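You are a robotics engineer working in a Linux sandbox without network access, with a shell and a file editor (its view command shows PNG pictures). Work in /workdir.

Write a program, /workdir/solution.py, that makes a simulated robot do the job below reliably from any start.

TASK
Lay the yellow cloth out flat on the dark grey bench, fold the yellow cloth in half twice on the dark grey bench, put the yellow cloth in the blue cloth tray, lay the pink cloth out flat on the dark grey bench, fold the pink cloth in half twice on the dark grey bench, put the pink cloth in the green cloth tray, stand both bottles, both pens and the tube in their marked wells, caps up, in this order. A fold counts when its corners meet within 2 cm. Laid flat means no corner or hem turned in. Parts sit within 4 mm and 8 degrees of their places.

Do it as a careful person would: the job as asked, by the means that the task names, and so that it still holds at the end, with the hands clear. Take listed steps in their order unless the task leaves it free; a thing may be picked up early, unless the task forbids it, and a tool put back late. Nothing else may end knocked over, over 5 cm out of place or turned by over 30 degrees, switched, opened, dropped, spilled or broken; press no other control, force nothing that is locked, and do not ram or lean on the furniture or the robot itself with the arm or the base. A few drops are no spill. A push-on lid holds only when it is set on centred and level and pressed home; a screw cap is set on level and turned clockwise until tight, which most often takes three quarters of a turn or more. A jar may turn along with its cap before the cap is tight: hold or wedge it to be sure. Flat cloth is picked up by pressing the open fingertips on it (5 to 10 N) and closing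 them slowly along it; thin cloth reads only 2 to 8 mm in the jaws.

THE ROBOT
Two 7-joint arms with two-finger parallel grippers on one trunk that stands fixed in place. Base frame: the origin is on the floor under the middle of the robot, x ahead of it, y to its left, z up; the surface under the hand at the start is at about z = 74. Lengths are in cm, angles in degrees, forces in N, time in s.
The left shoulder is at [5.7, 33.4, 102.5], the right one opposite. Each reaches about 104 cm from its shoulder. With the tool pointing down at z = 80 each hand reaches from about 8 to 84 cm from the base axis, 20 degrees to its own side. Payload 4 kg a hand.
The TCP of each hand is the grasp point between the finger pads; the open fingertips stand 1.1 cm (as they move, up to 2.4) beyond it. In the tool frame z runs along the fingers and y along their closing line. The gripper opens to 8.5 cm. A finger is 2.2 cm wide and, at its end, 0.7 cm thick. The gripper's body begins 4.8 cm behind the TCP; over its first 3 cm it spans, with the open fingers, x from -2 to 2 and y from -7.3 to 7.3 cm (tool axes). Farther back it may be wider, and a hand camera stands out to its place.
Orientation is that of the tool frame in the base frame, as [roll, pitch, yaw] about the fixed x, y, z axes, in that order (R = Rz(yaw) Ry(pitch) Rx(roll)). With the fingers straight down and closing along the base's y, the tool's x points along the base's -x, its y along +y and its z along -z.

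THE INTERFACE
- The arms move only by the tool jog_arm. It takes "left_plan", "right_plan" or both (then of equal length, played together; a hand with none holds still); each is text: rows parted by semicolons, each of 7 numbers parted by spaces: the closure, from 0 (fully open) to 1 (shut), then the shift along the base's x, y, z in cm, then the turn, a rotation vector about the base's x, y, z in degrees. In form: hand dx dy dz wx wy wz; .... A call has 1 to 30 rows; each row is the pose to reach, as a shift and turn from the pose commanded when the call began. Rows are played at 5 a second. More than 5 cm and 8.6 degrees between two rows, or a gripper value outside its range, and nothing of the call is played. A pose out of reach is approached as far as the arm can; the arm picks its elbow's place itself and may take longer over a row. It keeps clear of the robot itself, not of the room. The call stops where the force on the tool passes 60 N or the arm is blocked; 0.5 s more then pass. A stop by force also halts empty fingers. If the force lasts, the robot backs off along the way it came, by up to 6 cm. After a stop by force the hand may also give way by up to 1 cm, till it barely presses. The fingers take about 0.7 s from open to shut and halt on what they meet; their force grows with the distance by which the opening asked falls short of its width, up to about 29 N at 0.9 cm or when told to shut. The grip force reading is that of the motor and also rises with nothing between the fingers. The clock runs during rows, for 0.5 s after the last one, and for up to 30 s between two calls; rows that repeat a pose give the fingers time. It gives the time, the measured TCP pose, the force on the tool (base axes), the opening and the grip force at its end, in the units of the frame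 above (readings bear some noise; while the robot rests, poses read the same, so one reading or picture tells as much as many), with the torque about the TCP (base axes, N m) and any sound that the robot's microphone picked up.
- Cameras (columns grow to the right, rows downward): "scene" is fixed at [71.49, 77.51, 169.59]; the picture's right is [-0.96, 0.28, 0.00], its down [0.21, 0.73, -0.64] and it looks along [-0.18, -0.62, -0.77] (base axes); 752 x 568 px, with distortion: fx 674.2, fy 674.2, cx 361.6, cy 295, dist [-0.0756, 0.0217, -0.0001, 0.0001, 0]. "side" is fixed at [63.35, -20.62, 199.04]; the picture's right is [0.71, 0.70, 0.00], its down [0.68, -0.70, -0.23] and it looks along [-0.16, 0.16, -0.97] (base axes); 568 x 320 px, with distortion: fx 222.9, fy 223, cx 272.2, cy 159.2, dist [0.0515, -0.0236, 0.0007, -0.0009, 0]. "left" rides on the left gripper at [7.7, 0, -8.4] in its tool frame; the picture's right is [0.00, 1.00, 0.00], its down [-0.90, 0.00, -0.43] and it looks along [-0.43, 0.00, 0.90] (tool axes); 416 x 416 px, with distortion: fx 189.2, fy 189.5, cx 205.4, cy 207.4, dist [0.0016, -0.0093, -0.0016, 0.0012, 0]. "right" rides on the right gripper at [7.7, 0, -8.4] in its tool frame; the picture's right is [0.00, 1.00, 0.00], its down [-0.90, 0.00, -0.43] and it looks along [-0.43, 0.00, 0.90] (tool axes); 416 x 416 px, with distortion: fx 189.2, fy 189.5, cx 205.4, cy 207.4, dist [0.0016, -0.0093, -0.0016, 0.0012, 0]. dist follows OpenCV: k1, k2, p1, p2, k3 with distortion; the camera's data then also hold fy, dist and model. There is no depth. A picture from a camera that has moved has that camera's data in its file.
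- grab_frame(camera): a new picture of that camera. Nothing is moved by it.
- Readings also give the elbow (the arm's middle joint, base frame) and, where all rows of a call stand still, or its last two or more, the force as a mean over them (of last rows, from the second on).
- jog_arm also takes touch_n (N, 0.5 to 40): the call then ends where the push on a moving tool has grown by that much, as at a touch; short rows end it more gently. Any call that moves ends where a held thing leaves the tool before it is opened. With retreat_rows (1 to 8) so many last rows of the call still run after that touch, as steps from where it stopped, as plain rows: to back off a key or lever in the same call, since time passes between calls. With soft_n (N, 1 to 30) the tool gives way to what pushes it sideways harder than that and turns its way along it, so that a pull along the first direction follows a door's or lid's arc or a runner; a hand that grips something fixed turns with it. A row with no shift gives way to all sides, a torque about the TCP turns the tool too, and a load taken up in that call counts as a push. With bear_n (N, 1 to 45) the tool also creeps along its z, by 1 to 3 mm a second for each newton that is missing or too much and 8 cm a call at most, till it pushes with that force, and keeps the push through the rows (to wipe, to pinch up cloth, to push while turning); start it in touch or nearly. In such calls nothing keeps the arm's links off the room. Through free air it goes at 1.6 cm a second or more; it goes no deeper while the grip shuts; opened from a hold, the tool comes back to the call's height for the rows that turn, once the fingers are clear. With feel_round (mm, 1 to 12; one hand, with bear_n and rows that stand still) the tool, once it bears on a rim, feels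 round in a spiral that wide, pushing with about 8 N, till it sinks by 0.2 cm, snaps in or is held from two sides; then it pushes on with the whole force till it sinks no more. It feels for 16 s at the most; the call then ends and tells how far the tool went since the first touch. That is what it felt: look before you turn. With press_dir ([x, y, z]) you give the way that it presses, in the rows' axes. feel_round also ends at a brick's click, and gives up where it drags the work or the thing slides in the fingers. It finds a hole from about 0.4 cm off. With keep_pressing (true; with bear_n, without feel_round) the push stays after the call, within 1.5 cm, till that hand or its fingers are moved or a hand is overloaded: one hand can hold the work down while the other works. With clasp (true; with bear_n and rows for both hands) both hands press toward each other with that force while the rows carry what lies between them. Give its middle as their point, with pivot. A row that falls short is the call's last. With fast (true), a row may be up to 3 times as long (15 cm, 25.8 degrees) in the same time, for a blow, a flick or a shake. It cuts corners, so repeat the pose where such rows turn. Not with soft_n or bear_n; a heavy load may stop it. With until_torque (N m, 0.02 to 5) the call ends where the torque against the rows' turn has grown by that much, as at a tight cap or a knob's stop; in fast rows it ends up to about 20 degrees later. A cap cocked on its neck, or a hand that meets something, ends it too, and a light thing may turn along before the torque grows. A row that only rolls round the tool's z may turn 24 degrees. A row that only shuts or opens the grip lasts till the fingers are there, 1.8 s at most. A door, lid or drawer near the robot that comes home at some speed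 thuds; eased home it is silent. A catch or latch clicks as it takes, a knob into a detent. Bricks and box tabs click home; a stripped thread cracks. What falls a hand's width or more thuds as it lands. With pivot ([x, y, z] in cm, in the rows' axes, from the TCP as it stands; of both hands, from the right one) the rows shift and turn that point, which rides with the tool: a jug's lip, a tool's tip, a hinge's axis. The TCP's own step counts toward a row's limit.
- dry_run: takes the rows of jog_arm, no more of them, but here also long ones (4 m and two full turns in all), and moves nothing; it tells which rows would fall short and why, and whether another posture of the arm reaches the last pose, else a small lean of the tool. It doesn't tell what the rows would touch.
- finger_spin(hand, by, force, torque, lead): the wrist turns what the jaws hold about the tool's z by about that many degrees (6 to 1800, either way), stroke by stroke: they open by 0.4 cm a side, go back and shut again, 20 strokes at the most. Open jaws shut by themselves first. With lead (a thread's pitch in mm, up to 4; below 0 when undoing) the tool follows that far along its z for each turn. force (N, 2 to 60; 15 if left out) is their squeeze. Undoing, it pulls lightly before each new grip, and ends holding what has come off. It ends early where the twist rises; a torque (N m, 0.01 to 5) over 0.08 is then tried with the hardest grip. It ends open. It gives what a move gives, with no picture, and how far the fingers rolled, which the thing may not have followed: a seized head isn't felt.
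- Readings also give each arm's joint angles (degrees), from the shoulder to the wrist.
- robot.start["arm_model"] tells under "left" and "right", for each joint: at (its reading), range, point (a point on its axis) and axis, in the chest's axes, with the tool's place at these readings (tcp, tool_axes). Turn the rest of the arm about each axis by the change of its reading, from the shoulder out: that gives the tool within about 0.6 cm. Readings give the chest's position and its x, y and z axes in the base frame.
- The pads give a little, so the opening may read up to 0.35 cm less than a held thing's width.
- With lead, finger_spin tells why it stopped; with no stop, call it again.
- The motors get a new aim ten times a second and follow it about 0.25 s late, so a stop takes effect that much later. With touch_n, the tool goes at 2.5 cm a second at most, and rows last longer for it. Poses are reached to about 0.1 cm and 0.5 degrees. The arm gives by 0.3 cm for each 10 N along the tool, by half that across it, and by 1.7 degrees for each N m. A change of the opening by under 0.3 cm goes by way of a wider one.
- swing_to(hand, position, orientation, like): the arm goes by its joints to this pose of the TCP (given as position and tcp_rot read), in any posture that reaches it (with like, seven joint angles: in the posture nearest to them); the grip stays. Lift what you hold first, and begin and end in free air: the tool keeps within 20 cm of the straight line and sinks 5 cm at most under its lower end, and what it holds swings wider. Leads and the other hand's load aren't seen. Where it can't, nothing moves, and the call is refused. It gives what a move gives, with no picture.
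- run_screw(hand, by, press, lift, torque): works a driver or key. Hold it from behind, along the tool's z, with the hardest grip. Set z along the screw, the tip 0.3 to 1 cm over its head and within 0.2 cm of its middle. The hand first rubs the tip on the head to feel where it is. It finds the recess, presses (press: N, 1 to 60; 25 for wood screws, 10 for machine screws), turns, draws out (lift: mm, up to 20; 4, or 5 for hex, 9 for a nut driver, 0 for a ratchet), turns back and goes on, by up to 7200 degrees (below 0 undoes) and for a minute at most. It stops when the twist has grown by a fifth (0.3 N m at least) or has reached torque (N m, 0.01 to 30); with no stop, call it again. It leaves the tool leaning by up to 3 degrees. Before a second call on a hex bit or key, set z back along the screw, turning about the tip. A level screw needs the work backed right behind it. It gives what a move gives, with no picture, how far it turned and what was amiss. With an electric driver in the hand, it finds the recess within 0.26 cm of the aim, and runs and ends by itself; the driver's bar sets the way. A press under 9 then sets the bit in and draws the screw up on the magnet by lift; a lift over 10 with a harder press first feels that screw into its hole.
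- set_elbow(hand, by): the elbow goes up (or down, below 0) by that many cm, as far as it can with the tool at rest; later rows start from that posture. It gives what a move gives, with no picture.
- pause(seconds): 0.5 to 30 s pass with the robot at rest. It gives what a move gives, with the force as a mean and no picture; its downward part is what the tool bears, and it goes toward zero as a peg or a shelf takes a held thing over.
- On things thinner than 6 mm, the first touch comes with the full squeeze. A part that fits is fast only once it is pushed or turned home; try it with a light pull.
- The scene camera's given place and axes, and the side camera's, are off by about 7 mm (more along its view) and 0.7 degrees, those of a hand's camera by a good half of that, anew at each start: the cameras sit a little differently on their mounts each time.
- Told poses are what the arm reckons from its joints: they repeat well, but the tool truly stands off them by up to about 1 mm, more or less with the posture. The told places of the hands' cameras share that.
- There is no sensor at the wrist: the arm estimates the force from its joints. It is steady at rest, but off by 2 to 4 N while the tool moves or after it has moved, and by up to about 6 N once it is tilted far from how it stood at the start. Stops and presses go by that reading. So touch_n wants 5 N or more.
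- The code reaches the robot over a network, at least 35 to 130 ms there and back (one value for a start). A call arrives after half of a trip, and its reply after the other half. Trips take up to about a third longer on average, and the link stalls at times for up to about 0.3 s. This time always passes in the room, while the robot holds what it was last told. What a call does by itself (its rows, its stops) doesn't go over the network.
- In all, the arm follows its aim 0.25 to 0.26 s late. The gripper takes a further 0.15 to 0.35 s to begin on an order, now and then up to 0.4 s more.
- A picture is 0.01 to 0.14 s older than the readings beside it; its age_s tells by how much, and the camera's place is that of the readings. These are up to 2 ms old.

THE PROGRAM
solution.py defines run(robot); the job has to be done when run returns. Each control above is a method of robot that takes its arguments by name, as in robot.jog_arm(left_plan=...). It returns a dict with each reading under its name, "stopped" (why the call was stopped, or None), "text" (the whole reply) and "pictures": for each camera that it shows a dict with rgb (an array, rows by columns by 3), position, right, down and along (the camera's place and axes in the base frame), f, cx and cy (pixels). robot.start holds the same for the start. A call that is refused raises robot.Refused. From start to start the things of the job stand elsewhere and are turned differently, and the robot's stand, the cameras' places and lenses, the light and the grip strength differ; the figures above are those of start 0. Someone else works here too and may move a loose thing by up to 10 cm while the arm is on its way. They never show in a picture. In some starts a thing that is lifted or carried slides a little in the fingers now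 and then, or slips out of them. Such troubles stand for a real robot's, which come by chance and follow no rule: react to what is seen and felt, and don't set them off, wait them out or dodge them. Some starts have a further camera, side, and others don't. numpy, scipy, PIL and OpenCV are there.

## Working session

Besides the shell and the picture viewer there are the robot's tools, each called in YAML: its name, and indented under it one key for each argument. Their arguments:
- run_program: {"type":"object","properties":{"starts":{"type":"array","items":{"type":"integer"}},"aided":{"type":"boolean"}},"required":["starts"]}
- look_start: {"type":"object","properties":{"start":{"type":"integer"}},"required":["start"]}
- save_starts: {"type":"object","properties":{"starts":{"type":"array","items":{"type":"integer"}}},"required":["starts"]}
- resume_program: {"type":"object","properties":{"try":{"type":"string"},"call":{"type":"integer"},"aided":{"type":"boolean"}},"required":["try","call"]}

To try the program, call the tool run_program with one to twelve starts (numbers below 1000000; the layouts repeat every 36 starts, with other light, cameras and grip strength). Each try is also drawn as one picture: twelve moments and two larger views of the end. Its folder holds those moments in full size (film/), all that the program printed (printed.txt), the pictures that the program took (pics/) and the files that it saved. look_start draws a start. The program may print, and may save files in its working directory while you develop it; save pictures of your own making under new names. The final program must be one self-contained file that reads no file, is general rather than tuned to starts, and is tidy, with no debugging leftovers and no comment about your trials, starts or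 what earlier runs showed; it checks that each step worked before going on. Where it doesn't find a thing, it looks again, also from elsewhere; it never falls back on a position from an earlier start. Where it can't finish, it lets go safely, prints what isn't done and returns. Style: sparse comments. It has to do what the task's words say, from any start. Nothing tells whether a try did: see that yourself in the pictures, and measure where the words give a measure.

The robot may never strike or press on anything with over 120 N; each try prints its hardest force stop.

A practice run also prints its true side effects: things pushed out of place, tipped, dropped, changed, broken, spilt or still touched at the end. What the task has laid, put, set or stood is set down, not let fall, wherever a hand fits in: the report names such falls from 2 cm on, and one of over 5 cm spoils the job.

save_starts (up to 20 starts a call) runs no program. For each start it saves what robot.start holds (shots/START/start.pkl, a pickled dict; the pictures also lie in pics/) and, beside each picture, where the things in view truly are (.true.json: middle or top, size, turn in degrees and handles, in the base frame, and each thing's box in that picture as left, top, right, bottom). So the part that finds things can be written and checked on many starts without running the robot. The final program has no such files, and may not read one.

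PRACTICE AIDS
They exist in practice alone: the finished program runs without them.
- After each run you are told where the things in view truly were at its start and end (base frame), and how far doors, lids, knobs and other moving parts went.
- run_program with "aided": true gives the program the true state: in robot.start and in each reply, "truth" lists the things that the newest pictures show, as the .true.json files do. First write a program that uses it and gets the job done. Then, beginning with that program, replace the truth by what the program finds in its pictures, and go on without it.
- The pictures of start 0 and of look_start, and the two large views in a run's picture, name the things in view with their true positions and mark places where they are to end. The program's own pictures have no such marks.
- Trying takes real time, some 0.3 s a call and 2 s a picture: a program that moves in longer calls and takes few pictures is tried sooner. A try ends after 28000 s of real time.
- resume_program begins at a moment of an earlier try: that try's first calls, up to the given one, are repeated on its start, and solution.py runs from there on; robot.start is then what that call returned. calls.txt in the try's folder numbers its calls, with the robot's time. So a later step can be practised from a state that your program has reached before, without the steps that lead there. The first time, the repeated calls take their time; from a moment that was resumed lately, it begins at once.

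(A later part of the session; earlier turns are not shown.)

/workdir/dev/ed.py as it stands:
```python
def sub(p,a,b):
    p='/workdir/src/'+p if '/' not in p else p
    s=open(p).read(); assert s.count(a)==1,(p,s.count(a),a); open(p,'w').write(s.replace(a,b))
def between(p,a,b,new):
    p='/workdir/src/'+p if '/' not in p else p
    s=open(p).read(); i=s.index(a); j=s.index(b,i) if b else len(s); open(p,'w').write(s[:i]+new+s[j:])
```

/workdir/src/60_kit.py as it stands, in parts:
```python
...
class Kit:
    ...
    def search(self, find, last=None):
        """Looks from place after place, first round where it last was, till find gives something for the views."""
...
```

run_program:
  starts: [1,4,5,11,14,16,23,29,30,3,8,12]
  aided: true

```text
start 1: the program ran to its end; ended at 359 s after 116 calls; force stops 0; side effects: none; picture: runs/038_start1/film.png
truly, at the start (base frame, cm): yellow cloth middle [59.3, 11.5, 75.8], its own corners [[49.8, 13.5, 74.1], [53.0, 6.2, 74.1], [65.7, 11.9, 74.1], [58.2, 19.6, 74.1]], 31% lying open; dark grey bench top [58.8, 2.0, 74.0], turned -90.0 degrees; blue cloth tray top [59.3, -29.5, 74.4], turned -90.0 degrees; pink cloth middle [59.9, -9.4, 75.6], its own corners [[51.3, -13.9, 74.1], [58.2, -11.3, 74.1], [70.6, -13.4, 74.1], [59.1, -13.7, 74.9]], 30% lying open; green cloth tray top [36.8, -29.5, 74.4], turned -90.0 degrees; kit block middle [58.5, 33.6, 75.5], turned -76.0 degrees; alcohol bottle middle [47.9, 48.0, 78.7], turned 178.0 degrees; cleaner bottle middle [31.6, 20.6, 78.7], turned 7.0 degrees; swab tube middle [40.6, 38.6, 78.1], turned -144.0 degrees; flux pen middle [46.7, 26.4, 74.8], turned -9.0 degrees; oil pen middle [31.5, 34.1, 74.8], turned 36.0 degrees; green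 cloth tray middle [36.8, -29.5, 75.2], turned -90.0 degrees; blue cloth tray middle [59.3, -29.5, 75.2], turned -90.0 degrees
truly, at the end (base frame, cm): yellow cloth middle [59.0, -27.9, 75.2], its own corners [[53.7, -20.5, 74.5], [55.5, -20.7, 74.5], [53.2, -22.3, 74.5], [53.1, -20.2, 74.5]], 25% lying open; dark grey bench top [58.8, 2.0, 74.0], turned -90.0 degrees; blue cloth tray top [59.3, -29.5, 74.4], turned -90.0 degrees; pink cloth middle [79.9, -3.7, 76.1], its own corners [[73.7, -8.0, 74.1], [82.6, 3.0, 74.1], [80.8, -9.8, 74.2], [81.5, -14.7, 74.1]], 24% lying open; green cloth tray top [36.8, -29.5, 74.4], turned -90.0 degrees; kit block middle [58.5, 33.6, 75.5], turned -76.0 degrees; alcohol bottle middle [47.9, 48.0, 78.7], turned 178.0 degrees; cleaner bottle middle [31.6, 20.6, 78.7], turned 7.0 degrees; swab tube middle [40.6, 38.6, 78.1], turned -144.0 degrees; flux pen middle [46.7, 26.4, 74.8], turned -9.0 degrees; oil pen middle [31.5, 34.1, 74.8], turned 36.0 degrees; blue cloth tray middle [59.3, -29.5, 75.2], turned -90.0 degrees; green cloth tray middle [36.8, -29.5, 75.2], turned -90.0 degrees; black plug middle [50.4, 61.3, 74.6], turned -90.0 degrees; black test lead middle [37.1, 64.5, 74.3]; tissue box middle [88.3, -22.0, 76.7], turned -91.0 degrees
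flat at 83 267.4

start 4: the program ran to its end; ended at 348 s after 134 calls; force stops 0; side effects: none; picture: runs/038_start4/film.png
truly, at the start (base frame, cm): yellow cloth middle [62.1, 10.7, 75.9], its own corners [[54.1, 14.6, 74.1], [54.3, 6.1, 74.1], [70.7, 10.0, 74.1], [62.2, 18.2, 74.3]], 29% lying open; dark grey bench top [63.8, 2.0, 74.0], turned -90.0 degrees; blue cloth tray top [64.3, -29.5, 74.4], turned -90.0 degrees; pink cloth middle [69.4, -9.5, 75.8], its own corners [[59.9, -13.2, 74.1], [67.1, -10.2, 74.1], [81.9, -12.4, 74.1], [66.7, -13.5, 77.4]], 28% lying open; green cloth tray top [41.8, -29.5, 74.4], turned -90.0 degrees; kit block middle [65.4, 35.5, 75.5], turned -100.0 degrees; alcohol bottle middle [52.5, 34.1, 78.7], turned -89.0 degrees; cleaner bottle middle [28.8, 45.3, 78.7], turned -130.0 degrees; swab tube middle [34.9, 43.2, 78.1], turned 22.0 degrees; flux pen middle [45.4, 37.5, 74.8], turned 23.0 degrees; oil pen middle [36.6, 33.6, 74.8], turned -3.0 degrees; green cloth tray middle [41.8, -29.5, 75.2], turned -90.0 degrees; blue cloth tray middle [64.3, -29.5, 75.2], turned -90.0 degrees
truly, at the end (base frame, cm): yellow cloth middle [44.8, -3.0, 74.3], its own corners [[32.9, 12.0, 74.1], [31.9, -14.9, 74.1], [56.4, -18.4, 74.5], [59.9, 8.8, 74.1]], 95% lying open; dark grey bench top [63.8, 2.0, 74.0], turned -90.0 degrees; blue cloth tray top [64.3, -29.5, 74.4], turned -90.0 degrees; pink cloth middle [79.8, -4.5, 76.0], its own corners [[79.8, -12.8, 74.1], [77.5, 1.1, 74.1], [82.2, -6.6, 74.1], [83.9, -13.2, 75.8]], 21% lying open; green cloth tray top [41.8, -29.5, 74.4], turned -90.0 degrees; kit block middle [65.4, 35.5, 75.5], turned -100.0 degrees; alcohol bottle middle [52.5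, 34.1, 78.7], turned -89.0 degrees; cleaner bottle middle [28.8, 45.3, 78.7], turned -130.0 degrees; swab tube middle [34.9, 43.2, 78.1], turned 22.0 degrees; flux pen middle [45.4, 37.5, 74.8], turned 23.0 degrees; oil pen middle [36.6, 33.6, 74.8], turned -3.0 degrees; green cloth tray middle [41.8, -29.5, 75.2], turned -90.0 degrees; blue cloth tray middle [64.3, -29.5, 75.2], turned -90.0 degrees
the yellow cloth would not lie flat

start 5: the program ran to its end; ended at 373 s after 127 calls; force stops 0; side effects: none; picture: runs/038_start5/film.png
truly, at the start (base frame, cm): yellow cloth middle [56.5, 6.1, 75.9], its own corners [[48.1, 11.0, 74.1], [52.8, 3.3, 74.1], [64.8, 7.2, 74.1], [57.0, 13.1, 74.4]], 30% lying open; dark grey bench top [58.8, -3.0, 74.0], turned -90.0 degrees; blue cloth tray top [59.3, -34.5, 74.4], turned -90.0 degrees; pink cloth middle [59.5, -12.9, 75.6], its own corners [[49.5, -17.2, 74.1], [56.6, -14.5, 74.1], [69.3, -20.6, 74.1], [59.6, -17.4, 75.1]], 31% lying open; green cloth tray top [36.8, -34.5, 74.4], turned -90.0 degrees; kit block middle [61.2, 26.8, 75.5], turned -175.0 degrees; alcohol bottle middle [49.9, 44.7, 78.7], turned -121.0 degrees; cleaner bottle middle [41.3, 38.4, 78.7], turned 79.0 degrees; swab tube middle [43.0, 31.4, 78.1], turned 76.0 degrees; flux pen middle [37.6, 26.9, 74.8], turned 3.0 degrees; oil pen middle [33.1, 31.9, 74.8], turned -7.0 degrees; blue cloth tray middle [59.3, -34.5, 75.2], turned -90.0 degrees; green cloth tray middle [36.8, -34.5, 75.2], turned -90.0 degrees; black plug middle [50.4, 56.3, 74.6], turned -90.0 degrees
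truly, at the end (base frame, cm): yellow cloth middle [47.7, -4.3, 74.2], its own corners [[38.9, 11.5, 74.1], [33.6, -14.6, 75.0], [46.6, -17.5, 74.1], [56.8, 5.8, 74.1]], 78% lying open; dark grey bench top [58.8, -3.0, 74.0], turned -90.0 degrees; blue cloth tray top [59.3, -34.5, 74.4], turned -90.0 degrees; pink cloth middle [80.2, -10.6, 75.9], its own corners [[80.7, -15.3, 74.6], [82.8, -17.9, 74.1], [76.8, -11.3, 74.1], [78.2, -2.0, 74.1]], 22% lying open; green cloth tray top [36.8, -34.5, 74.4], turned -90.0 degrees; kit block middle [61.2, 26.8, 75.5], turned -175.0 degrees; alcohol bottle middle [49.9, 44.7, 78.7], turned -121.0 degrees; cleaner bottle middle [41.3, 38.4, 78.7], turned 79.0 degrees; swab tube middle [43.0, 31.4, 78.1], turned 76.0 degrees; flux pen middle [37.6, 26.9, 74.8], turned 3.0 degrees; oil pen middle [33.1, 31.9, 74.8], turned -7.0 degrees; green cloth tray middle [36.8, -34.5, 75.2], turned -90.0 degrees; blue cloth tray middle [59.3, -34.5, 75.2], turned -90.0 degrees
the yellow cloth would not lie flat

start 11: the program ran to its end; ended at 433 s after 132 calls; force stops 0; side effects: none; picture: runs/038_start11/film.png
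truly, at the start (base frame, cm): yellow cloth middle [49.9, -2.5, 75.6], its own corners [[41.0, -1.1, 74.1], [40.2, -8.1, 74.1], [59.0, -1.0, 74.1], [50.1, 5.5, 74.3]], 33% lying open; dark grey bench top [53.8, -13.0, 74.0], turned -90.0 degrees; blue cloth tray top [54.3, -44.5, 74.4], turned -90.0 degrees; pink cloth middle [59.2, -23.6, 75.6], its own corners [[50.3, -27.5, 74.1], [57.6, -25.3, 74.1], [68.2, -31.3, 74.1], [58.5, -27.3, 74.6]], 30% lying open; green cloth tray top [31.8, -44.5, 74.4], turned -90.0 degrees; kit block middle [64.9, 12.8, 75.5], turned 171.0 degrees; alcohol bottle middle [45.9, 26.8, 78.7], turned -109.0 degrees; cleaner bottle middle [27.2, 7.2, 78.7], turned 147.0 degrees; swab tube middle [51.0, 14.4, 78.1], turned -132.0 degrees; flux pen middle [39.1, 9.7, 74.8], turned 26.0 degrees; oil pen middle [26.5, 19.0, 74.8], turned 2.0 degrees; green cloth tray middle [31.8, -44.5, 75.2], turned -90.0 degrees; blue cloth tray middle [54.3, -44.5, 75.2], turned -90.0 degrees
truly, at the end (base frame, cm): yellow cloth middle [44.2, -14.9, 74.2], its own corners [[33.1, 0.0, 74.1], [29.8, -26.9, 74.1], [50.1, -29.1, 74.1], [56.2, -2.5, 74.1]], 90% lying open; dark grey bench top [53.8, -13.0, 74.0], turned -90.0 degrees; blue cloth tray top [54.3, -44.5, 74.4], turned -90.0 degrees; pink cloth middle [80.3, -15.6, 76.1], its own corners [[78.6, -16.8, 74.1], [79.4, -1.2, 74.1], [75.9, -14.7, 74.1], [77.5, -29.5, 74.9]], 38% lying open; green cloth tray top [31.8, -44.5, 74.4], turned -90.0 degrees; kit block middle [64.9, 12.8, 75.5], turned 171.0 degrees; alcohol bottle middle [45.9, 26.8, 78.7], turned -109.0 degrees; cleaner bottle middle [27.2, 7.2, 78.7], turned 147.0 degrees; swab tube middle [51.0, 14.4, 78.1], turned -132.0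 degrees; flux pen middle [39.1, 9.7, 74.8], turned 26.0 degrees; oil pen middle [26.5, 19.0, 74.8], turned 2.0 degrees; blue cloth tray middle [54.3, -44.5, 75.2], turned -90.0 degrees; green cloth tray middle [31.8, -44.5, 75.2], turned -90.0 degrees
the yellow cloth would not lie flat

start 14: the program ran to its end; ended at 305 s after 118 calls; force stops 0; side effects: none; picture: runs/038_start14/film.png
truly, at the start (base frame, cm): yellow cloth middle [65.8, 1.6, 76.2], its own corners [[58.0, 3.4, 74.1], [57.9, -3.9, 75.9], [74.0, 4.2, 74.1], [64.3, 8.7, 75.5]], 27% lying open; dark grey bench top [63.8, -13.0, 74.0], turned -90.0 degrees; blue cloth tray top [64.3, -44.5, 74.4], turned -90.0 degrees; pink cloth middle [59.2, -22.8, 75.7], its own corners [[50.9, -27.9, 74.1], [57.3, -25.2, 74.1], [68.0, -30.5, 74.2], [59.1, -28.5, 76.1]], 31% lying open; green cloth tray top [41.8, -44.5, 74.4], turned -90.0 degrees; kit block middle [67.9, 18.1, 75.5], turned -92.0 degrees; alcohol bottle middle [54.3, 12.8, 78.7], turned -88.0 degrees; cleaner bottle middle [48.2, 12.6, 78.7], turned 167.0 degrees; swab tube middle [53.1, 25.2, 78.1], turned 168.0 degrees; flux pen middle [41.8, 18.6, 74.8], turned 10.0 degrees; oil pen middle [34.8, 24.6, 74.8], turned 23.0 degrees; green cloth tray middle [41.8, -44.5, 75.2], turned -90.0 degrees; blue cloth tray middle [64.3, -44.5, 75.2], turned -90.0 degrees
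truly, at the end (base frame, cm): yellow cloth middle [63.8, -39.1, 76.1], its own corners [[57.5, -36.9, 76.1], [56.3, -33.1, 75.6], [58.4, -31.6, 75.5], [59.9, -32.4, 77.1]], 28% lying open; dark grey bench top [63.8, -13.0, 74.0], turned -90.0 degrees; blue cloth tray top [64.3, -44.5, 74.4], turned -90.0 degrees; pink cloth middle [79.6, -17.7, 75.5], its own corners [[77.6, -22.0, 74.3], [79.3, -7.5, 74.2], [83.2, -25.7, 74.1], [78.5, -28.5, 74.7]], 34% lying open; green cloth tray top [41.8, -44.5, 74.4], turned -90.0 degrees; kit block middle [67.9, 18.1, 75.5], turned -92.0 degrees; alcohol bottle middle [54.3, 12.8, 78.7], turned -88.0 degrees; cleaner bottle middle [48.2, 12.6, 78.7], turned 167.0 degrees; swab tube middle [53.1, 25.2, 78.1], turned 168.0 degrees; flux pen middle [41.8, 18.6, 74.8], turned 10.0 degrees; oil pen middle [34.8, 24.6, 74.8], turned 23.0 degrees; blue cloth tray middle [64.3, -44.5, 75.2], turned -90.0 degrees; green cloth tray middle [41.8, -44.5, 75.2], turned -90.0 degrees; black test lead middle [42.1, 49.5, 74.3]; black plug middle [55.4, 46.3, 74.6], turned -90.0 degrees; black plug middle [55.4, 52.7, 74.6], turned -90.0 degrees
flat at 85 221.5

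start 16: the program ran to its end; ended at 252 s after 103 calls; force stops 0; side effects: none; picture: runs/038_start16/film.png
truly, at the start (base frame, cm): yellow cloth middle [59.6, 4.9, 75.9], its own corners [[51.7, 7.8, 74.1], [50.9, 0.5, 75.1], [69.0, 3.5, 74.1], [60.3, 12.8, 74.4]], 32% lying open; dark grey bench top [58.8, -3.0, 74.0], turned -90.0 degrees; blue cloth tray top [59.3, -34.5, 74.4], turned -90.0 degrees; pink cloth middle [59.8, -13.4, 75.8], its own corners [[50.8, -16.3, 74.1], [58.0, -14.4, 74.1], [68.8, -20.2, 74.1], [55.9, -16.5, 77.0]], 27% lying open; green cloth tray top [36.8, -34.5, 74.4], turned -90.0 degrees; kit block middle [63.0, 26.2, 75.5], turned -52.0 degrees; alcohol bottle middle [43.0, 30.9, 78.7], turned 66.0 degrees; cleaner bottle middle [35.5, 40.6, 78.7], turned -43.0 degrees; swab tube middle [44.2, 17.9, 78.1], turned -108.0 degrees; flux pen middle [36.2, 29.5, 74.8], turned -3.0 degrees; oil pen middle [27.1, 31.5, 74.8], turned -6.0 degrees; blue cloth tray middle [59.3, -34.5, 75.2], turned -90.0 degrees; green cloth tray middle [36.8, -34.5, 75.2], turned -90.0 degrees; black plug middle [50.4, 56.3, 74.6], turned -90.0 degrees; black test lead middle [37.1, 59.5, 74.3]; black plug middle [50.4, 62.7, 74.6], turned -90.0 degrees
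truly, at the end (base frame, cm): yellow cloth middle [59.4, -32.9, 75.3], its own corners [[54.1, -25.7, 74.6], [54.2, -25.8, 74.5], [53.5, -27.8, 74.5], [52.5, -27.6, 74.7]], 24% lying open; dark grey bench top [58.8, -3.0, 74.0], turned -90.0 degrees; blue cloth tray top [59.3, -34.5, 74.4], turned -90.0 degrees; pink cloth middle [82.1, -13.2, 76.1], its own corners [[76.6, -11.6, 74.3], [76.6, -10.3, 74.1], [88.4, -14.4, 74.1], [78.0, -16.9, 77.8]], 18% lying open; green cloth tray top [36.8, -34.5, 74.4], turned -90.0 degrees; kit block middle [63.0, 26.2, 75.5], turned -52.0 degrees; alcohol bottle middle [43.0, 30.9, 78.7], turned 66.0 degrees; cleaner bottle middle [35.5, 40.6, 78.7], turned -43.0 degrees; swab tube middle [44.2, 17.9, 78.1], turned -108.0 degrees; flux pen middle [36.2, 29.5, 74.8], turned -3.0 degrees; oil pen middle [27.1, 31.5, 74.8], turned -6.0 degrees; blue cloth tray middle [59.3, -34.5, 75.2], turned -90.0 degrees; green cloth tray middle [36.8, -34.5, 75.2], turned -90.0 degrees; black plug middle [50.4, 56.3, 74.6], turned -90.0 degrees; black test lead middle [37.1, 59.5, 74.3]; tissue box middle [88.3, -27.0, 76.7], turned -91.0 degrees
flat at 70 183.5

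start 23: the program ran to its end; ended at 495 s after 124 calls; force stops 0; side effects: none; picture: runs/038_start23/film.png
truly, at the start (base frame, cm): yellow cloth middle [68.6, -0.1, 75.9], its own corners [[60.3, 2.9, 74.1], [59.8, -4.6, 74.4], [75.9, -0.2, 74.1], [68.4, 7.8, 74.3]], 29% lying open; dark grey bench top [68.8, -8.0, 74.0], turned -90.0 degrees; blue cloth tray top [69.3, -39.5, 74.4], turned -90.0 degrees; pink cloth middle [73.2, -18.4, 75.6], its own corners [[64.7, -23.0, 74.1], [71.8, -20.4, 74.1], [81.7, -26.6, 74.1], [73.3, -20.7, 75.6]], 32% lying open; green cloth tray top [46.8, -39.5, 74.4], turned -90.0 degrees; kit block middle [71.1, 17.2, 75.5], turned -176.0 degrees; alcohol bottle middle [55.7, 13.9, 78.7], turned 171.0 degrees; cleaner bottle middle [49.8, 14.0, 78.7], turned 54.0 degrees; swab tube middle [74.9, 36.0, 78.1], turned 152.0 degrees; flux pen middle [51.5, 25.8, 74.8], turned -15.0 degrees; oil pen middle [39.0, 28.0, 74.8], turned 18.0 degrees; green cloth tray middle [46.8, -39.5, 75.2], turned -90.0 degrees; blue cloth tray middle [69.3, -39.5, 75.2], turned -90.0 degrees
truly, at the end (base frame, cm): yellow cloth middle [51.4, -12.1, 74.2], its own corners [[65.9, 0.8, 74.5], [38.5, 1.9, 74.2], [37.5, -25.8, 74.1], [61.4, -25.6, 74.1]], 94% lying open; dark grey bench top [68.8, -8.0, 74.0], turned -90.0 degrees; blue cloth tray top [69.3, -39.5, 74.4], turned -90.0 degrees; pink cloth middle [86.7, -18.1, 75.8], its own corners [[77.5, -11.1, 74.1], [92.4, -14.0, 74.3], [81.0, -22.2, 75.3], [86.1, -22.7, 74.5]], 24% lying open; green cloth tray top [46.8, -39.5, 74.4], turned -90.0 degrees; kit block middle [71.1, 17.2, 75.5], turned -176.0 degrees; alcohol bottle middle [55.7, 13.9, 78.7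], turned 171.0 degrees; cleaner bottle middle [49.8, 14.0, 78.7], turned 54.0 degrees; swab tube middle [74.9, 36.0, 78.1], turned 152.0 degrees; flux pen middle [51.5, 25.8, 74.8], turned -15.0 degrees; oil pen middle [39.0, 28.0, 74.8], turned 18.0 degrees; green cloth tray middle [46.8, -39.5, 75.2], turned -90.0 degrees; blue cloth tray middle [69.3, -39.5, 75.2], turned -90.0 degrees
the yellow cloth would not lie flat

start 29: the program ran to its end; ended at 413 s after 128 calls; force stops 0; side effects: none; picture: runs/038_start29/film.png
truly, at the start (base frame, cm): yellow cloth middle [73.0, 18.5, 75.8], its own corners [[64.5, 23.2, 74.1], [67.2, 13.7, 74.2], [79.7, 17.1, 74.1], [75.3, 26.6, 74.3]], 32% lying open; dark grey bench top [68.8, 7.0, 74.0], turned -90.0 degrees; blue cloth tray top [69.3, -24.5, 74.4], turned -90.0 degrees; pink cloth middle [69.1, -3.2, 75.8], its own corners [[59.3, -6.3, 74.1], [66.7, -3.4, 74.1], [81.8, -9.8, 74.1], [67.9, -5.3, 76.1]], 31% lying open; green cloth tray top [46.8, -24.5, 74.4], turned -90.0 degrees; kit block middle [72.7, 40.1, 75.5], turned -119.0 degrees; alcohol bottle middle [40.2, 50.1, 78.7], turned -50.0 degrees; cleaner bottle middle [58.5, 38.4, 78.7], turned -172.0 degrees; swab tube middle [58.2, 30.7, 78.1], turned 19.0 degrees; flux pen middle [48.3, 43.4, 74.8], turned 13.0 degrees; oil pen middle [40.4, 29.1, 74.8], turned -32.0 degrees; green cloth tray middle [46.8, -24.5, 75.2], turned -90.0 degrees; blue cloth tray middle [69.3, -24.5, 75.2], turned -90.0 degrees; black plug middle [60.3, 66.3, 74.6], turned -90.0 degrees
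truly, at the end (base frame, cm): yellow cloth middle [44.0, 1.4, 74.4], its own corners [[40.0, -11.2, 74.1], [50.2, -11.4, 74.1], [51.8, 14.3, 74.2], [39.5, 15.7, 74.7]], 67% lying open; dark grey bench top [68.8, 7.0, 74.0], turned -90.0 degrees; blue cloth tray top [69.3, -24.5, 74.4], turned -90.0 degrees; pink cloth middle [87.6, -4.4, 75.9], its own corners [[81.5, 4.5, 74.1], [87.6, -2.9, 74.1], [84.3, 3.7, 74.1], [85.1, -5.2, 78.2]], 24% lying open; green cloth tray top [46.8, -24.5, 74.4], turned -90.0 degrees; kit block middle [72.7, 40.1, 75.5], turned -119.0 degrees; alcohol bottle middle [40.2, 50.1, 78.7], turned -50.0 degrees; cleaner bottle middle [58.5, 38.4, 78.7], turned -172.0 degrees; swab tube middle [58.2, 30.7, 78.1], turned 19.0 degrees; flux pen middle [48.3, 43.4, 74.8], turned 13.0 degrees; oil pen middle [40.4, 29.1, 74.8], turned -32.0 degrees; green cloth tray middle [46.8, -24.5, 75.2], turned -90.0 degrees; blue cloth tray middle [69.3, -24.5, 75.2], turned -90.0 degrees
the yellow cloth would not lie flat

start 30: the program ran to its end; ended at 310 s after 126 calls; force stops 0; side effects: none; picture: runs/038_start30/film.png
truly, at the start (base frame, cm): yellow cloth middle [49.6, 6.7, 75.8], its own corners [[40.7, 9.8, 74.1], [44.0, 1.8, 74.6], [58.8, 5.6, 74.1], [53.0, 15.0, 74.7]], 32% lying open; dark grey bench top [53.8, -3.0, 74.0], turned -90.0 degrees; blue cloth tray top [54.3, -34.5, 74.4], turned -90.0 degrees; pink cloth middle [62.5, -10.6, 75.6], its own corners [[54.1, -15.2, 74.1], [60.9, -12.6, 74.1], [69.5, -19.3, 74.1], [60.9, -14.0, 74.6]], 31% lying open; green cloth tray top [31.8, -34.5, 74.4], turned -90.0 degrees; kit block middle [61.5, 25.7, 75.5], turned 133.0 degrees; alcohol bottle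 middle [44.2, 42.6, 78.7], turned 176.0 degrees; cleaner bottle middle [32.6, 15.5, 78.7], turned 98.0 degrees; swab tube middle [41.0, 26.2, 78.1], turned -32.0 degrees; flux pen middle [34.0, 25.6, 74.8], turned 2.0 degrees; oil pen middle [27.6, 33.7, 74.8], turned 18.0 degrees; blue cloth tray middle [54.3, -34.5, 75.2], turned -90.0 degrees; green cloth tray middle [31.8, -34.5, 75.2], turned -90.0 degrees; tissue box middle [83.3, -27.0, 76.7], turned -91.0 degrees
truly, at the end (base frame, cm): yellow cloth middle [54.5, -33.7, 75.1], its own corners [[52.8, -25.4, 74.5], [48.1, -27.4, 75.5], [45.6, -28.2, 74.8], [48.8, -28.3, 74.9]], 30% lying open; dark grey bench top [53.8, -3.0, 74.0], turned -90.0 degrees; blue cloth tray top [54.3, -34.5, 74.4], turned -90.0 degrees; pink cloth middle [81.0, -5.0, 75.9], its own corners [[74.8, -5.1, 74.1], [83.0, 9.7, 74.1], [74.7, -7.1, 74.1], [79.2, -17.5, 74.1]], 34% lying open; green cloth tray top [31.8, -34.5, 74.4], turned -90.0 degrees; kit block middle [61.5, 25.7, 75.5], turned 133.0 degrees; alcohol bottle middle [44.2, 42.6, 78.7], turned 176.0 degrees; cleaner bottle middle [32.6, 15.5, 78.7], turned 98.0 degrees; swab tube middle [41.0, 26.2, 78.1], turned -32.0 degrees; flux pen middle [34.0, 25.6, 74.8], turned 2.0 degrees; oil pen middle [27.6, 33.7, 74.8], turned 18.0 degrees; blue cloth tray middle [54.3, -34.5, 75.2], turned -90.0 degrees; green cloth tray middle [31.8, -34.5, 75.2], turned -90.0 degrees; black plug middle [45.4, 56.3, 74.6], turned -90.0 degrees; black test lead middle [32.1, 59.5, 74.3]; tissue box middle [83.3, -27.0, 76.7], turned -91.0 degrees
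flat at 93 233.9

start 3: the program ran to its end; ended at 204 s after 117 calls; force stops 0; side effects: none; picture: runs/038_start3/film.png
truly, at the start (base frame, cm): yellow cloth middle [72.4, 5.1, 75.9], its own corners [[64.2, 9.8, 74.1], [66.2, 0.5, 74.4], [80.1, 4.9, 74.2], [72.9, 12.6, 74.6]], 30% lying open; dark grey bench top [68.8, -3.0, 74.0], turned -90.0 degrees; blue cloth tray top [69.3, -34.5, 74.4], turned -90.0 degrees; pink cloth middle [74.0, -11.5, 75.8], its own corners [[65.5, -16.7, 74.1], [72.8, -13.8, 74.1], [86.0, -13.6, 74.1], [73.5, -16.3, 76.3]], 30% lying open; green cloth tray top [46.8, -34.5, 74.4], turned -90.0 degrees; kit block middle [75.6, 25.5, 75.5], turned -33.0 degrees; alcohol bottle middle [45.9, 13.7, 78.7], turned 42.0 degrees; cleaner bottle middle [53.4, 30.3, 78.7], turned 96.0 degrees; swab tube middle [38.3, 20.8, 78.1], turned 47.0 degrees; flux pen middle [59.4, 35.8, 74.8], turned 12.0 degrees; oil pen middle [53.2, 19.7, 74.8], turned 8.0 degrees; green cloth tray middle [46.8, -34.5, 75.2], turned -90.0 degrees; blue cloth tray middle [69.3, -34.5, 75.2], turned -90.0 degrees
truly, at the end (base frame, cm): yellow cloth middle [72.4, 5.1, 75.9], its own corners [[64.2, 9.8, 74.1], [66.2, 0.5, 74.4], [80.1, 4.9, 74.2], [72.9, 12.6, 74.6]], 30% lying open; dark grey bench top [68.8, -3.0, 74.0], turned -90.0 degrees; blue cloth tray top [69.3, -34.5, 74.4], turned -90.0 degrees; pink cloth middle [74.0, -11.5, 75.8], its own corners [[65.5, -16.7, 74.1], [72.8, -13.8, 74.1], [86.0, -13.6, 74.1], [73.5, -16.3, 76.3]], 30% lying open; green cloth tray top [46.8, -34.5, 74.4], turned -90.0 degrees; kit block middle [75.6, 25.5, 75.5], turned -33.0 degrees; alcohol bottle middle [72.6, 30.5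, 79.2], turned 43.0 degrees; cleaner bottle middle [77.3, 27.5, 79.2], turned 96.0 degrees; swab tube middle [81.9, 24.7, 78.6], turned 137.0 degrees; flux pen middle [71.9, 24.8, 80.7], turned 8.0 degrees; oil pen middle [76.8, 21.7, 80.7], turned 39.0 degrees; green cloth tray middle [46.8, -34.5, 75.2], turned -90.0 degrees; blue cloth tray middle [69.3, -34.5, 75.2], turned -90.0 degrees; black plug middle [60.4, 56.3, 74.6], turned -90.0 degrees
kit done 203.8

start 8: the program ran to its end; ended at 558 s after 252 calls; force stops 0; side effects: none; picture: runs/038_start8/film.png
truly, at the start (base frame, cm): yellow cloth middle [72.7, 1.2, 76.0], its own corners [[64.4, 4.4, 74.1], [70.1, -2.5, 74.1], [79.4, 3.2, 74.1], [72.3, 8.1, 75.3]], 30% lying open; dark grey bench top [63.8, -8.0, 74.0], turned -90.0 degrees; blue cloth tray top [64.3, -39.5, 74.4], turned -90.0 degrees; pink cloth middle [64.7, -21.2, 75.3], its own corners [[54.9, -24.2, 74.1], [67.2, -29.3, 74.6], [78.5, -24.4, 74.1], [66.4, -25.8, 74.1]], 34% lying open; green cloth tray top [41.8, -39.5, 74.4], turned -90.0 degrees; kit block middle [69.3, 22.4, 75.5], turned 69.0 degrees; alcohol bottle middle [31.5, 23.5, 78.7], turned -11.0 degrees; cleaner bottle middle [44.8, 1.8, 78.7], turned -17.0 degrees; swab tube middle [38.6, 36.0, 78.1], turned 178.0 degrees; flux pen middle [46.2, 28.0, 74.8], turned 31.0 degrees; oil pen middle [47.0, 13.2, 74.8], turned -16.0 degrees; green cloth tray middle [41.8, -39.5, 75.2], turned -90.0 degrees; blue cloth tray middle [64.3, -39.5, 75.2], turned -90.0 degrees
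truly, at the end (base frame, cm): yellow cloth middle [72.7, 1.2, 76.0], its own corners [[64.4, 4.4, 74.1], [70.1, -2.5, 74.1], [79.4, 3.2, 74.1], [72.3, 8.1, 75.3]], 30% lying open; dark grey bench top [63.8, -8.0, 74.0], turned -90.0 degrees; blue cloth tray top [64.3, -39.5, 74.4], turned -90.0 degrees; pink cloth middle [64.7, -21.2, 75.3], its own corners [[54.9, -24.2, 74.1], [67.2, -29.3, 74.6], [78.5, -24.4, 74.1], [66.4, -25.8, 74.1]], 34% lying open; green cloth tray top [41.8, -39.5, 74.4], turned -90.0 degrees; kit block middle [69.4, 22.3, 75.5], turned 69.0 degrees; alcohol bottle middle [65.2, 18.0, 79.2], turned -11.0 degrees; cleaner bottle middle [67.2, 23.3, 79.2], turned -18.0 degrees; swab tube middle [69.1, 28.3, 78.6], turned -175.0 degrees; flux pen middle [70.7, 18.8, 80.7], turned -51.0 degrees; oil pen middle [72.8, 24.1, 80.7], turned -67.0 degrees; green cloth tray middle [41.8, -39.5, 75.2], turned -90.0 degrees; blue cloth tray middle [64.3, -39.5, 75.2], turned -90.0 degrees
the swab tube was not found

start 12: the program ran to its end; ended at 244 s after 134 calls; force stops 0; side effects: none; picture: runs/038_start12/film.png
truly, at the start (base frame, cm): yellow cloth middle [66.0, -1.6, 75.9], its own corners [[56.6, 0.0, 74.1], [63.9, -7.2, 74.1], [71.3, 2.6, 74.1], [63.7, 6.5, 74.2]], 31% lying open; dark grey bench top [58.8, -13.0, 74.0], turned -90.0 degrees; blue cloth tray top [59.3, -44.5, 74.4], turned -90.0 degrees; pink cloth middle [64.2, -21.2, 75.7], its own corners [[53.8, -22.5, 74.1], [62.8, -22.6, 74.1], [72.2, -30.1, 74.3], [63.6, -24.1, 75.0]], 30% lying open; green cloth tray top [36.8, -44.5, 74.4], turned -90.0 degrees; kit block middle [68.6, 21.8, 75.5], turned -5.0 degrees; alcohol bottle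 middle [44.6, 6.4, 78.7], turned 11.0 degrees; cleaner bottle middle [54.5, 23.6, 78.7], turned 74.0 degrees; swab tube middle [46.4, -1.3, 78.1], turned 65.0 degrees; flux pen middle [43.3, 19.3, 74.8], turned 13.0 degrees; oil pen middle [38.2, 24.7, 74.8], turned 0.0 degrees; blue cloth tray middle [59.3, -44.5, 75.2], turned -90.0 degrees; green cloth tray middle [36.8, -44.5, 75.2], turned -90.0 degrees
truly, at the end (base frame, cm): yellow cloth middle [66.0, -1.6, 75.9], its own corners [[56.6, 0.0, 74.1], [63.9, -7.2, 74.1], [71.3, 2.6, 74.1], [63.7, 6.5, 74.2]], 31% lying open; dark grey bench top [58.8, -13.0, 74.0], turned -90.0 degrees; blue cloth tray top [59.3, -44.5, 74.4], turned -90.0 degrees; pink cloth middle [64.2, -21.2, 75.7], its own corners [[53.8, -22.5, 74.1], [62.8, -22.6, 74.1], [72.2, -30.1, 74.3], [63.6, -24.1, 75.0]], 30% lying open; green cloth tray top [36.8, -44.5, 74.4], turned -90.0 degrees; kit block middle [69.2, 22.0, 75.5], turned -6.0 degrees; alcohol bottle middle [64.2, 25.0, 79.2], turned 10.0 degrees; cleaner bottle middle [69.8, 24.4, 79.2], turned 73.0 degrees; swab tube middle [75.2, 23.8, 78.6], turned 95.0 degrees; flux pen middle [66.2, 19.6, 80.7], turned -52.0 degrees; oil pen middle [72.0, 19.2, 80.7], turned -67.0 degrees; green cloth tray middle [36.8, -44.5, 75.2], turned -90.0 degrees; blue cloth tray middle [59.3, -44.5, 75.2], turned -90.0 degrees
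the swab tube was not found
```

```bash
cd /workdir; cat > dev/rounds.py <<'E'
import sys,glob,re
for d in sorted(glob.glob('/workdir/runs/'+sys.argv[1]+'_*'),key=lambda d:int(d.split('start')[1])):
    out=[]
    for l in open(d+'/log.txt'):
        if l.startswith('SEEN'):
            m=re.search(r'SEEN (\w).*\] dent ([\d.]+) (\w+) (FLAT)? ?TRUE (\S+)',l)
            out.append(m[1]+(m[5][1:] if m[5]!='None' else 'a'+l.split()[3])+('F' if m[4] else ''))
        if l.startswith('ROUND'): out.append('>'+l.split()[1][:3]+''.join(x[0] for x in re.findall('True|False|None',l)))
        if l.startswith('LAY whole True') and 'variant' in l: out[-1]+=l.split('variant')[1].strip().replace(' ','')
        if l.startswith('FOLD'): out.append('>fold')
    if out: print(d.split('start')[1],' '.join(out))
E
python3 dev/rounds.py 038
```

```text
1 p.3 y.31 >heaFF y.38 >corTF y.63 y.63 >hemTT(2.5,0,7) y.0F >hemTT(1.0,13,6) y.0F >fold y.53 >fold y.27 y.25
4 p.28 p.28 y.29 >corFT y.62 >corTT y.71 >corTT y.77 >corFT y.83 >hemTT(0,0,5) y.83 >hemTT(2.5,13,7) y.74 >hemTT(2.5,0,7) y.95
5 p.31 y.3 >heaFF y.7 >corTT y.76 >hemTT(2.5,13,7) y.76 >hemTT(2.5,0,7) y.94 >hemTT(1.0,13,6) y.85 >hemTT(1.0,0,6) y.82 >hemTT(0,0,5) y.78
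11 p.3 y.33 >heaFF y.65 >corFT y.9 >corTT y.86 >hemTT(2.5,0,7) y.98 >corTT y.78 >hemTT(1.0,13,6) y.92 >hemTT(1.0,0,6) y.9
14 p.31 y.27 >heaFF y.56 >hemTT(0,0,5) y.0F >hemTT(2.5,13,7) y.76 >hemTT(2.5,0,7) y.97F >fold y.5 >fold y.28 y.28
16 p.27 y.32 >heaFF y.51 >hemTT(2.5,0,7) y.0F >hemTT(1.0,13,6) y.0F >fold y.5 >fold y.26 y.24
23 p.32 p.32 y.29 >heaFF y.48 >corFT y.69 >corTT y.71 >corTT y.77 >corTT y.73 >hemTT(1.0,0,6) y.98F >hemTT(0,0,5) y.94
29 p.31 p.31 y.32 >corTF y.71 >hemTT(0,0,5) y.81 >corTT y.77 >hemTT(2.5,13,7) y.77 >corTT y.74 >hemTT(2.5,0,7) y.64 >corTT y.67
30 p.31 y.32 >heaFF y.41 >heaFF y.39 >heaFF y.46 >hemTT(2.5,13,7) y.99F >hemTT(2.5,0,7) y.98F >fold y.54 >fold y.3 y.3
```

```bash
cd /workdir
python3 dev/sv.py 038_start4,038_start5,038_start11,038_start23,038_start29 220 -7: 2>&1 | tail -3
```

```text
(no output)
```

View /workdir/v/a.png

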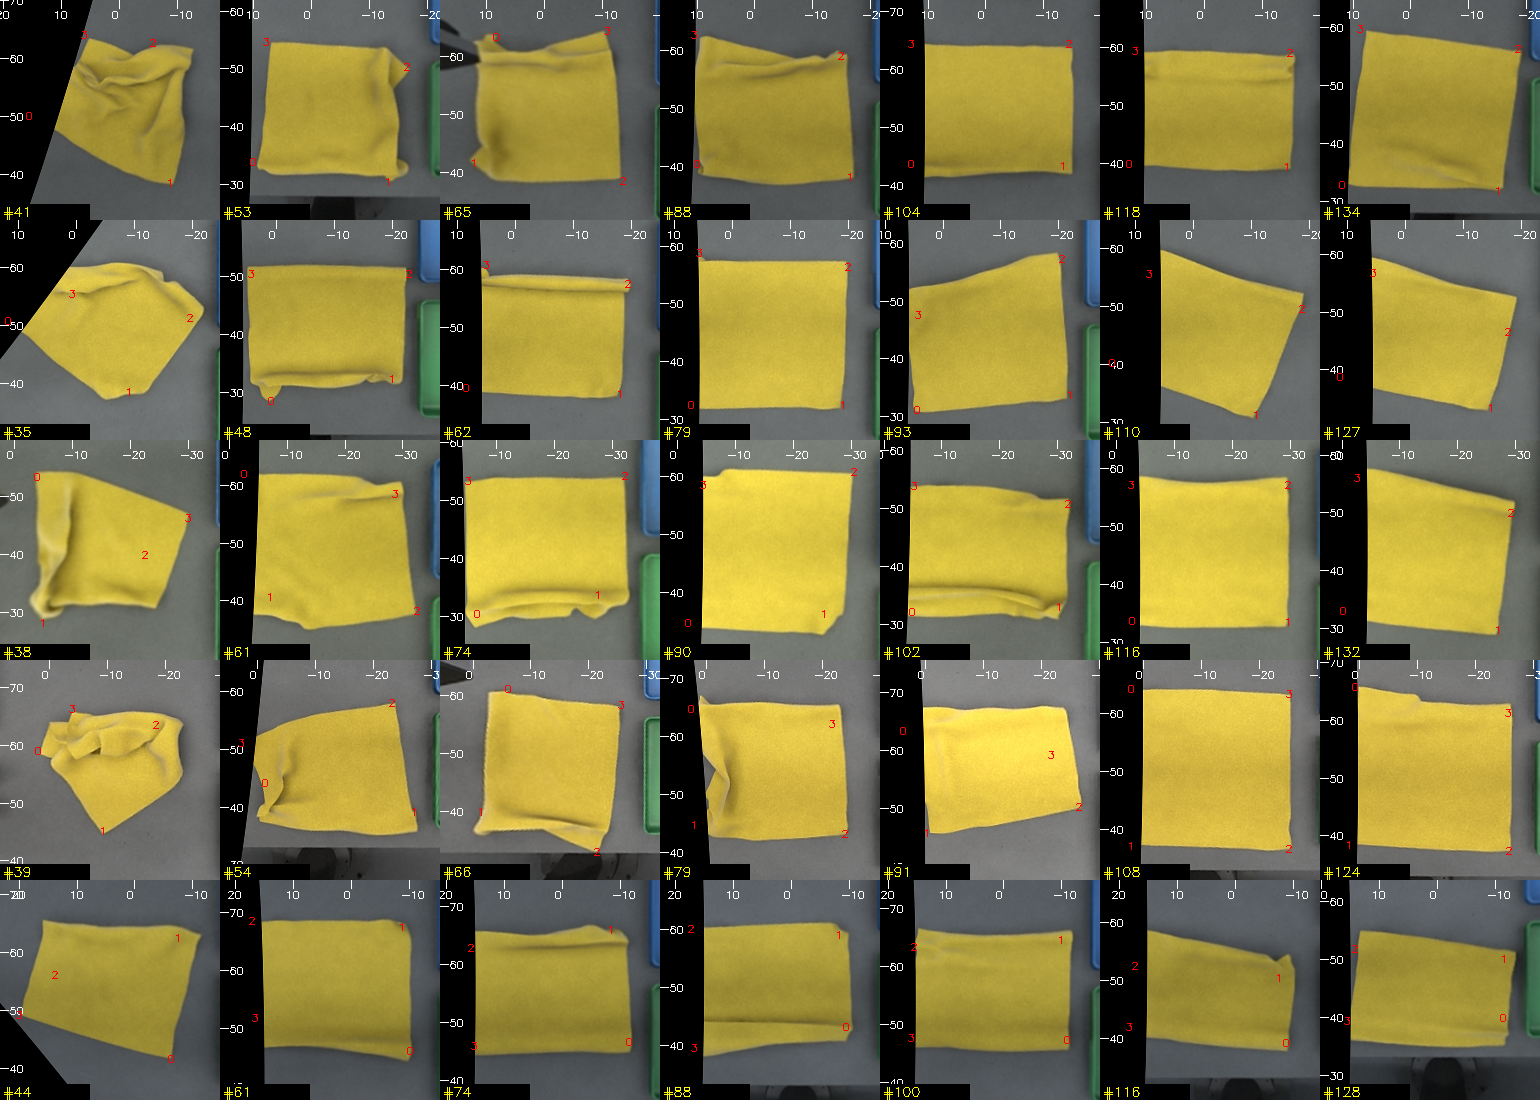

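```bash
cd /workdir && python3 dev/sv.py 038_start1,038_start14,038_start16,038_start30 300 -5: 2>&1 | tail -3; for s in 1 14 16 30; do grep -E '^(SEEN y|FOLD)' runs/038_start$s/log.txt | tail -6 | cut -c1-260 | sed 's/SEEN yellow//'; echo; done; grep SEEN runs/038_start5/log.txt | sed -n 6p;  grep SEEN runs/038_start4/log.txt | tail -1
```

```text
 area 756 [27.9, 27.2, 26.9, 27.3] dent 0.37 whole FLAT TRUE 1.0 74.6 [27.3, 27.6, 27.9, 27.2] at [[59.8, 12.8, 74.1], [60.7, -14.5, 74.1], [33.1, -15.3, 74.1], [32.6, 12.6, 74.1]]
FOLD True 90 [([46.4, 10.6, 76.0], 91, [0.0, -0.0]), ([46.7, -13.2, 76.0], -89, [0.0, -0.0])]
 area 385 [27.5, 13.6, 27.9, 13.6] dent 0.3 whole  TRUE 0.53 75.8 [27.5, 0.8, 27.9, 1.2] at [[44.1, 14.3, 74.1], [43.7, -13.2, 74.1], [43.1, -13.7, 74.3], [42.9, 14.2, 74.2]]
FOLD False 180 [([44.2, 0.2, 76.2], 181, [8.0, 0.0]), ([55.4, 0.3, 76.3], -179, [-16.0, -0.0])]
 area 200 [13.5, 14.2, 13.9, 14.2] dent 0.47 whole  TRUE 0.27 76.9 [0.9, 2.4, 3.1, 0.7] at [[43.9, 5.3, 74.2], [44.4, 4.6, 74.1], [43.3, 2.5, 74.1], [43.3, 5.6, 74.4]]
 area 175 [13.4, 12.2, 13.4, 13.8] dent 1.13 whole  TRUE 0.25 77.4 [1.8, 2.8, 2.1, 0.7] at [[53.7, -20.5, 74.5], [55.5, -20.7, 74.5], [53.2, -22.3, 74.5], [53.1, -20.2, 74.5]]

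 area 740 [27.1, 27.3, 27.0, 26.7] dent 0.65 whole FLAT TRUE 0.97 74.7 [26.6, 26.9, 27.2, 27.1] at [[33.1, -3.1, 74.1], [32.3, -29.7, 74.5], [59.2, -31.0, 74.1], [60.2, -3.8, 74.1]]
FOLD True 90 [([46.6, -5.2, 76.0], 89, [-0.0, -0.0]), ([46.2, -28.6, 76.0], -91, [-0.0, -0.0])]
 area 362 [12.9, 27.5, 12.9, 27.9] dent 1.38 whole  TRUE 0.5 76.1 [27.1, 1.0, 27.1, 0.9] at [[45.1, -0.7, 74.3], [45.1, -27.8, 74.6], [45.6, -28.5, 74.1], [45.7, -1.4, 74.1]]
FOLD False 180 [([45.6, -14.7, 76.0], 179, [0.0, -0.0]), ([56.8, -14.8, 76.3], -181, [-24.0, 0.0])]
 area 195 [13.5, 14.1, 13.7, 14.0] dent 0.98 whole  TRUE 0.28 77.3 [5.7, 5.4, 0.8, 1.8] at [[43.7, -9.4, 74.1], [43.1, -15.1, 74.1], [45.5, -10.3, 74.1], [45.5, -9.5, 74.3]]
 area 203 [15.5, 12.4, 15.4, 14.1] dent 1.53 whole  TRUE 0.28 79.9 [4.0, 2.6, 2.3, 5.2] at [[57.5, -36.9, 76.1], [56.3, -33.1, 75.6], [58.4, -31.6, 75.5], [59.9, -32.4, 77.1]]

 area 740 [27.1, 27.4, 27.2, 26.5] dent 0.4 whole FLAT TRUE 1.0 74.9 [27.5, 26.8, 27.2, 27.5] at [[61.0, 7.2, 74.3], [60.3, -20.3, 74.1], [33.5, -20.1, 74.1], [33.5, 7.1, 74.1]]
FOLD True 90 [([47.1, 5.0, 76.0], 89, [-0.0, -0.0]), ([46.6, -18.3, 76.0], -91, [-0.0, -0.0])]
 area 370 [13.5, 26.4, 13.2, 27.8] dent 0.95 whole  TRUE 0.5 76.1 [26.5, 3.8, 27.1, 1.0] at [[43.6, 9.7, 74.1], [47.6, -16.5, 74.1], [44.2, -18.2, 74.3], [43.1, 8.9, 74.4]]
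FOLD False 0 [([55.5, -4.1, 76.3], 181, [-16.0, -0.0]), ([44.3, -4.4, 76.2], -179, [8.0, 0.0])]
 area 191 [13.5, 12.6, 13.8, 16.0] dent 2.02 whole  TRUE 0.26 77.3 [1.2, 5.9, 4.9, 3.0] at [[45.9, 1.7, 74.2], [46.5, 0.7, 74.1], [44.8, -5.0, 74.1], [43.6, -0.2, 74.1]]
 area 168 [14.7, 13.4, 11.5, 12.5] dent 1.61 whole  TRUE 0.24 78.9 [0.2, 2.1, 1.0, 2.5] at [[54.1, -25.7, 74.6], [54.2, -25.8, 74.5], [53.5, -27.8, 74.5], [52.5, -27.6, 74.7]]

 area 735 [26.6, 27.1, 27.3, 26.6] dent 0.99 whole FLAT TRUE 0.98 75.3 [27.1, 26.8, 26.2, 26.4] at [[59.7, 9.2, 74.1], [32.7, 7.5, 74.7], [33.0, -19.3, 74.1], [59.1, -17.2, 75.3]]
FOLD True 90 [([46.3, 6.3, 76.0], 91, [0.0, -0.0]), ([46.5, -17.1, 76.0], -89, [0.0, -0.0])]
 area 402 [29.2, 12.8, 27.4, 15.6] dent 1.81 whole  TRUE 0.54 75.8 [5.0, 27.4, 4.6, 25.2] at [[45.8, 10.5, 74.1], [41.3, 8.4, 74.5], [44.0, -18.9, 74.1], [45.8, -14.7, 74.1]]
FOLD False 0 [([55.2, -3.8, 76.3], 184, [-16.0, -1.0]), ([44.0, -4.5, 76.2], -176, [8.0, 0.0])]
 area 219 [16.1, 15.9, 14.5, 15.7] dent 4.2 whole  TRUE 0.3 77.0 [6.3, 1.4, 4.5, 5.8] at [[47.1, 2.6, 74.1], [41.8, -0.8, 74.5], [40.8, -1.7, 74.1], [45.1, -2.8, 75.1]]
 area 206 [14.6, 15.3, 17.4, 10.6] dent 2.02 whole  TRUE 0.3 76.9 [5.2, 2.7, 3.2, 5.0] at [[52.8, -25.4, 74.5], [48.1, -27.4, 75.5], [45.6, -28.2, 74.8], [48.8, -28.3, 74.9]]

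SEEN yellow area 691 [25.1, 27.3, 25.4, 26.6] dent 0.81 whole  TRUE 0.94 75.3 [26.3, 23.8, 25.8, 26.3] at [[32.6, 7.3, 74.1], [32.7, -19.0, 75.1], [56.5, -19.8, 74.1], [58.9, 5.9, 74.1]]
SEEN yellow area 682 [23.8, 26.4, 27.1, 26.8] dent 0.45 whole  TRUE 0.95 75.9 [26.9, 24.8, 27.4, 27.2] at [[32.9, 12.0, 74.1], [31.9, -14.9, 74.1], [56.4, -18.4, 74.5], [59.9, 8.8, 74.1]]
```

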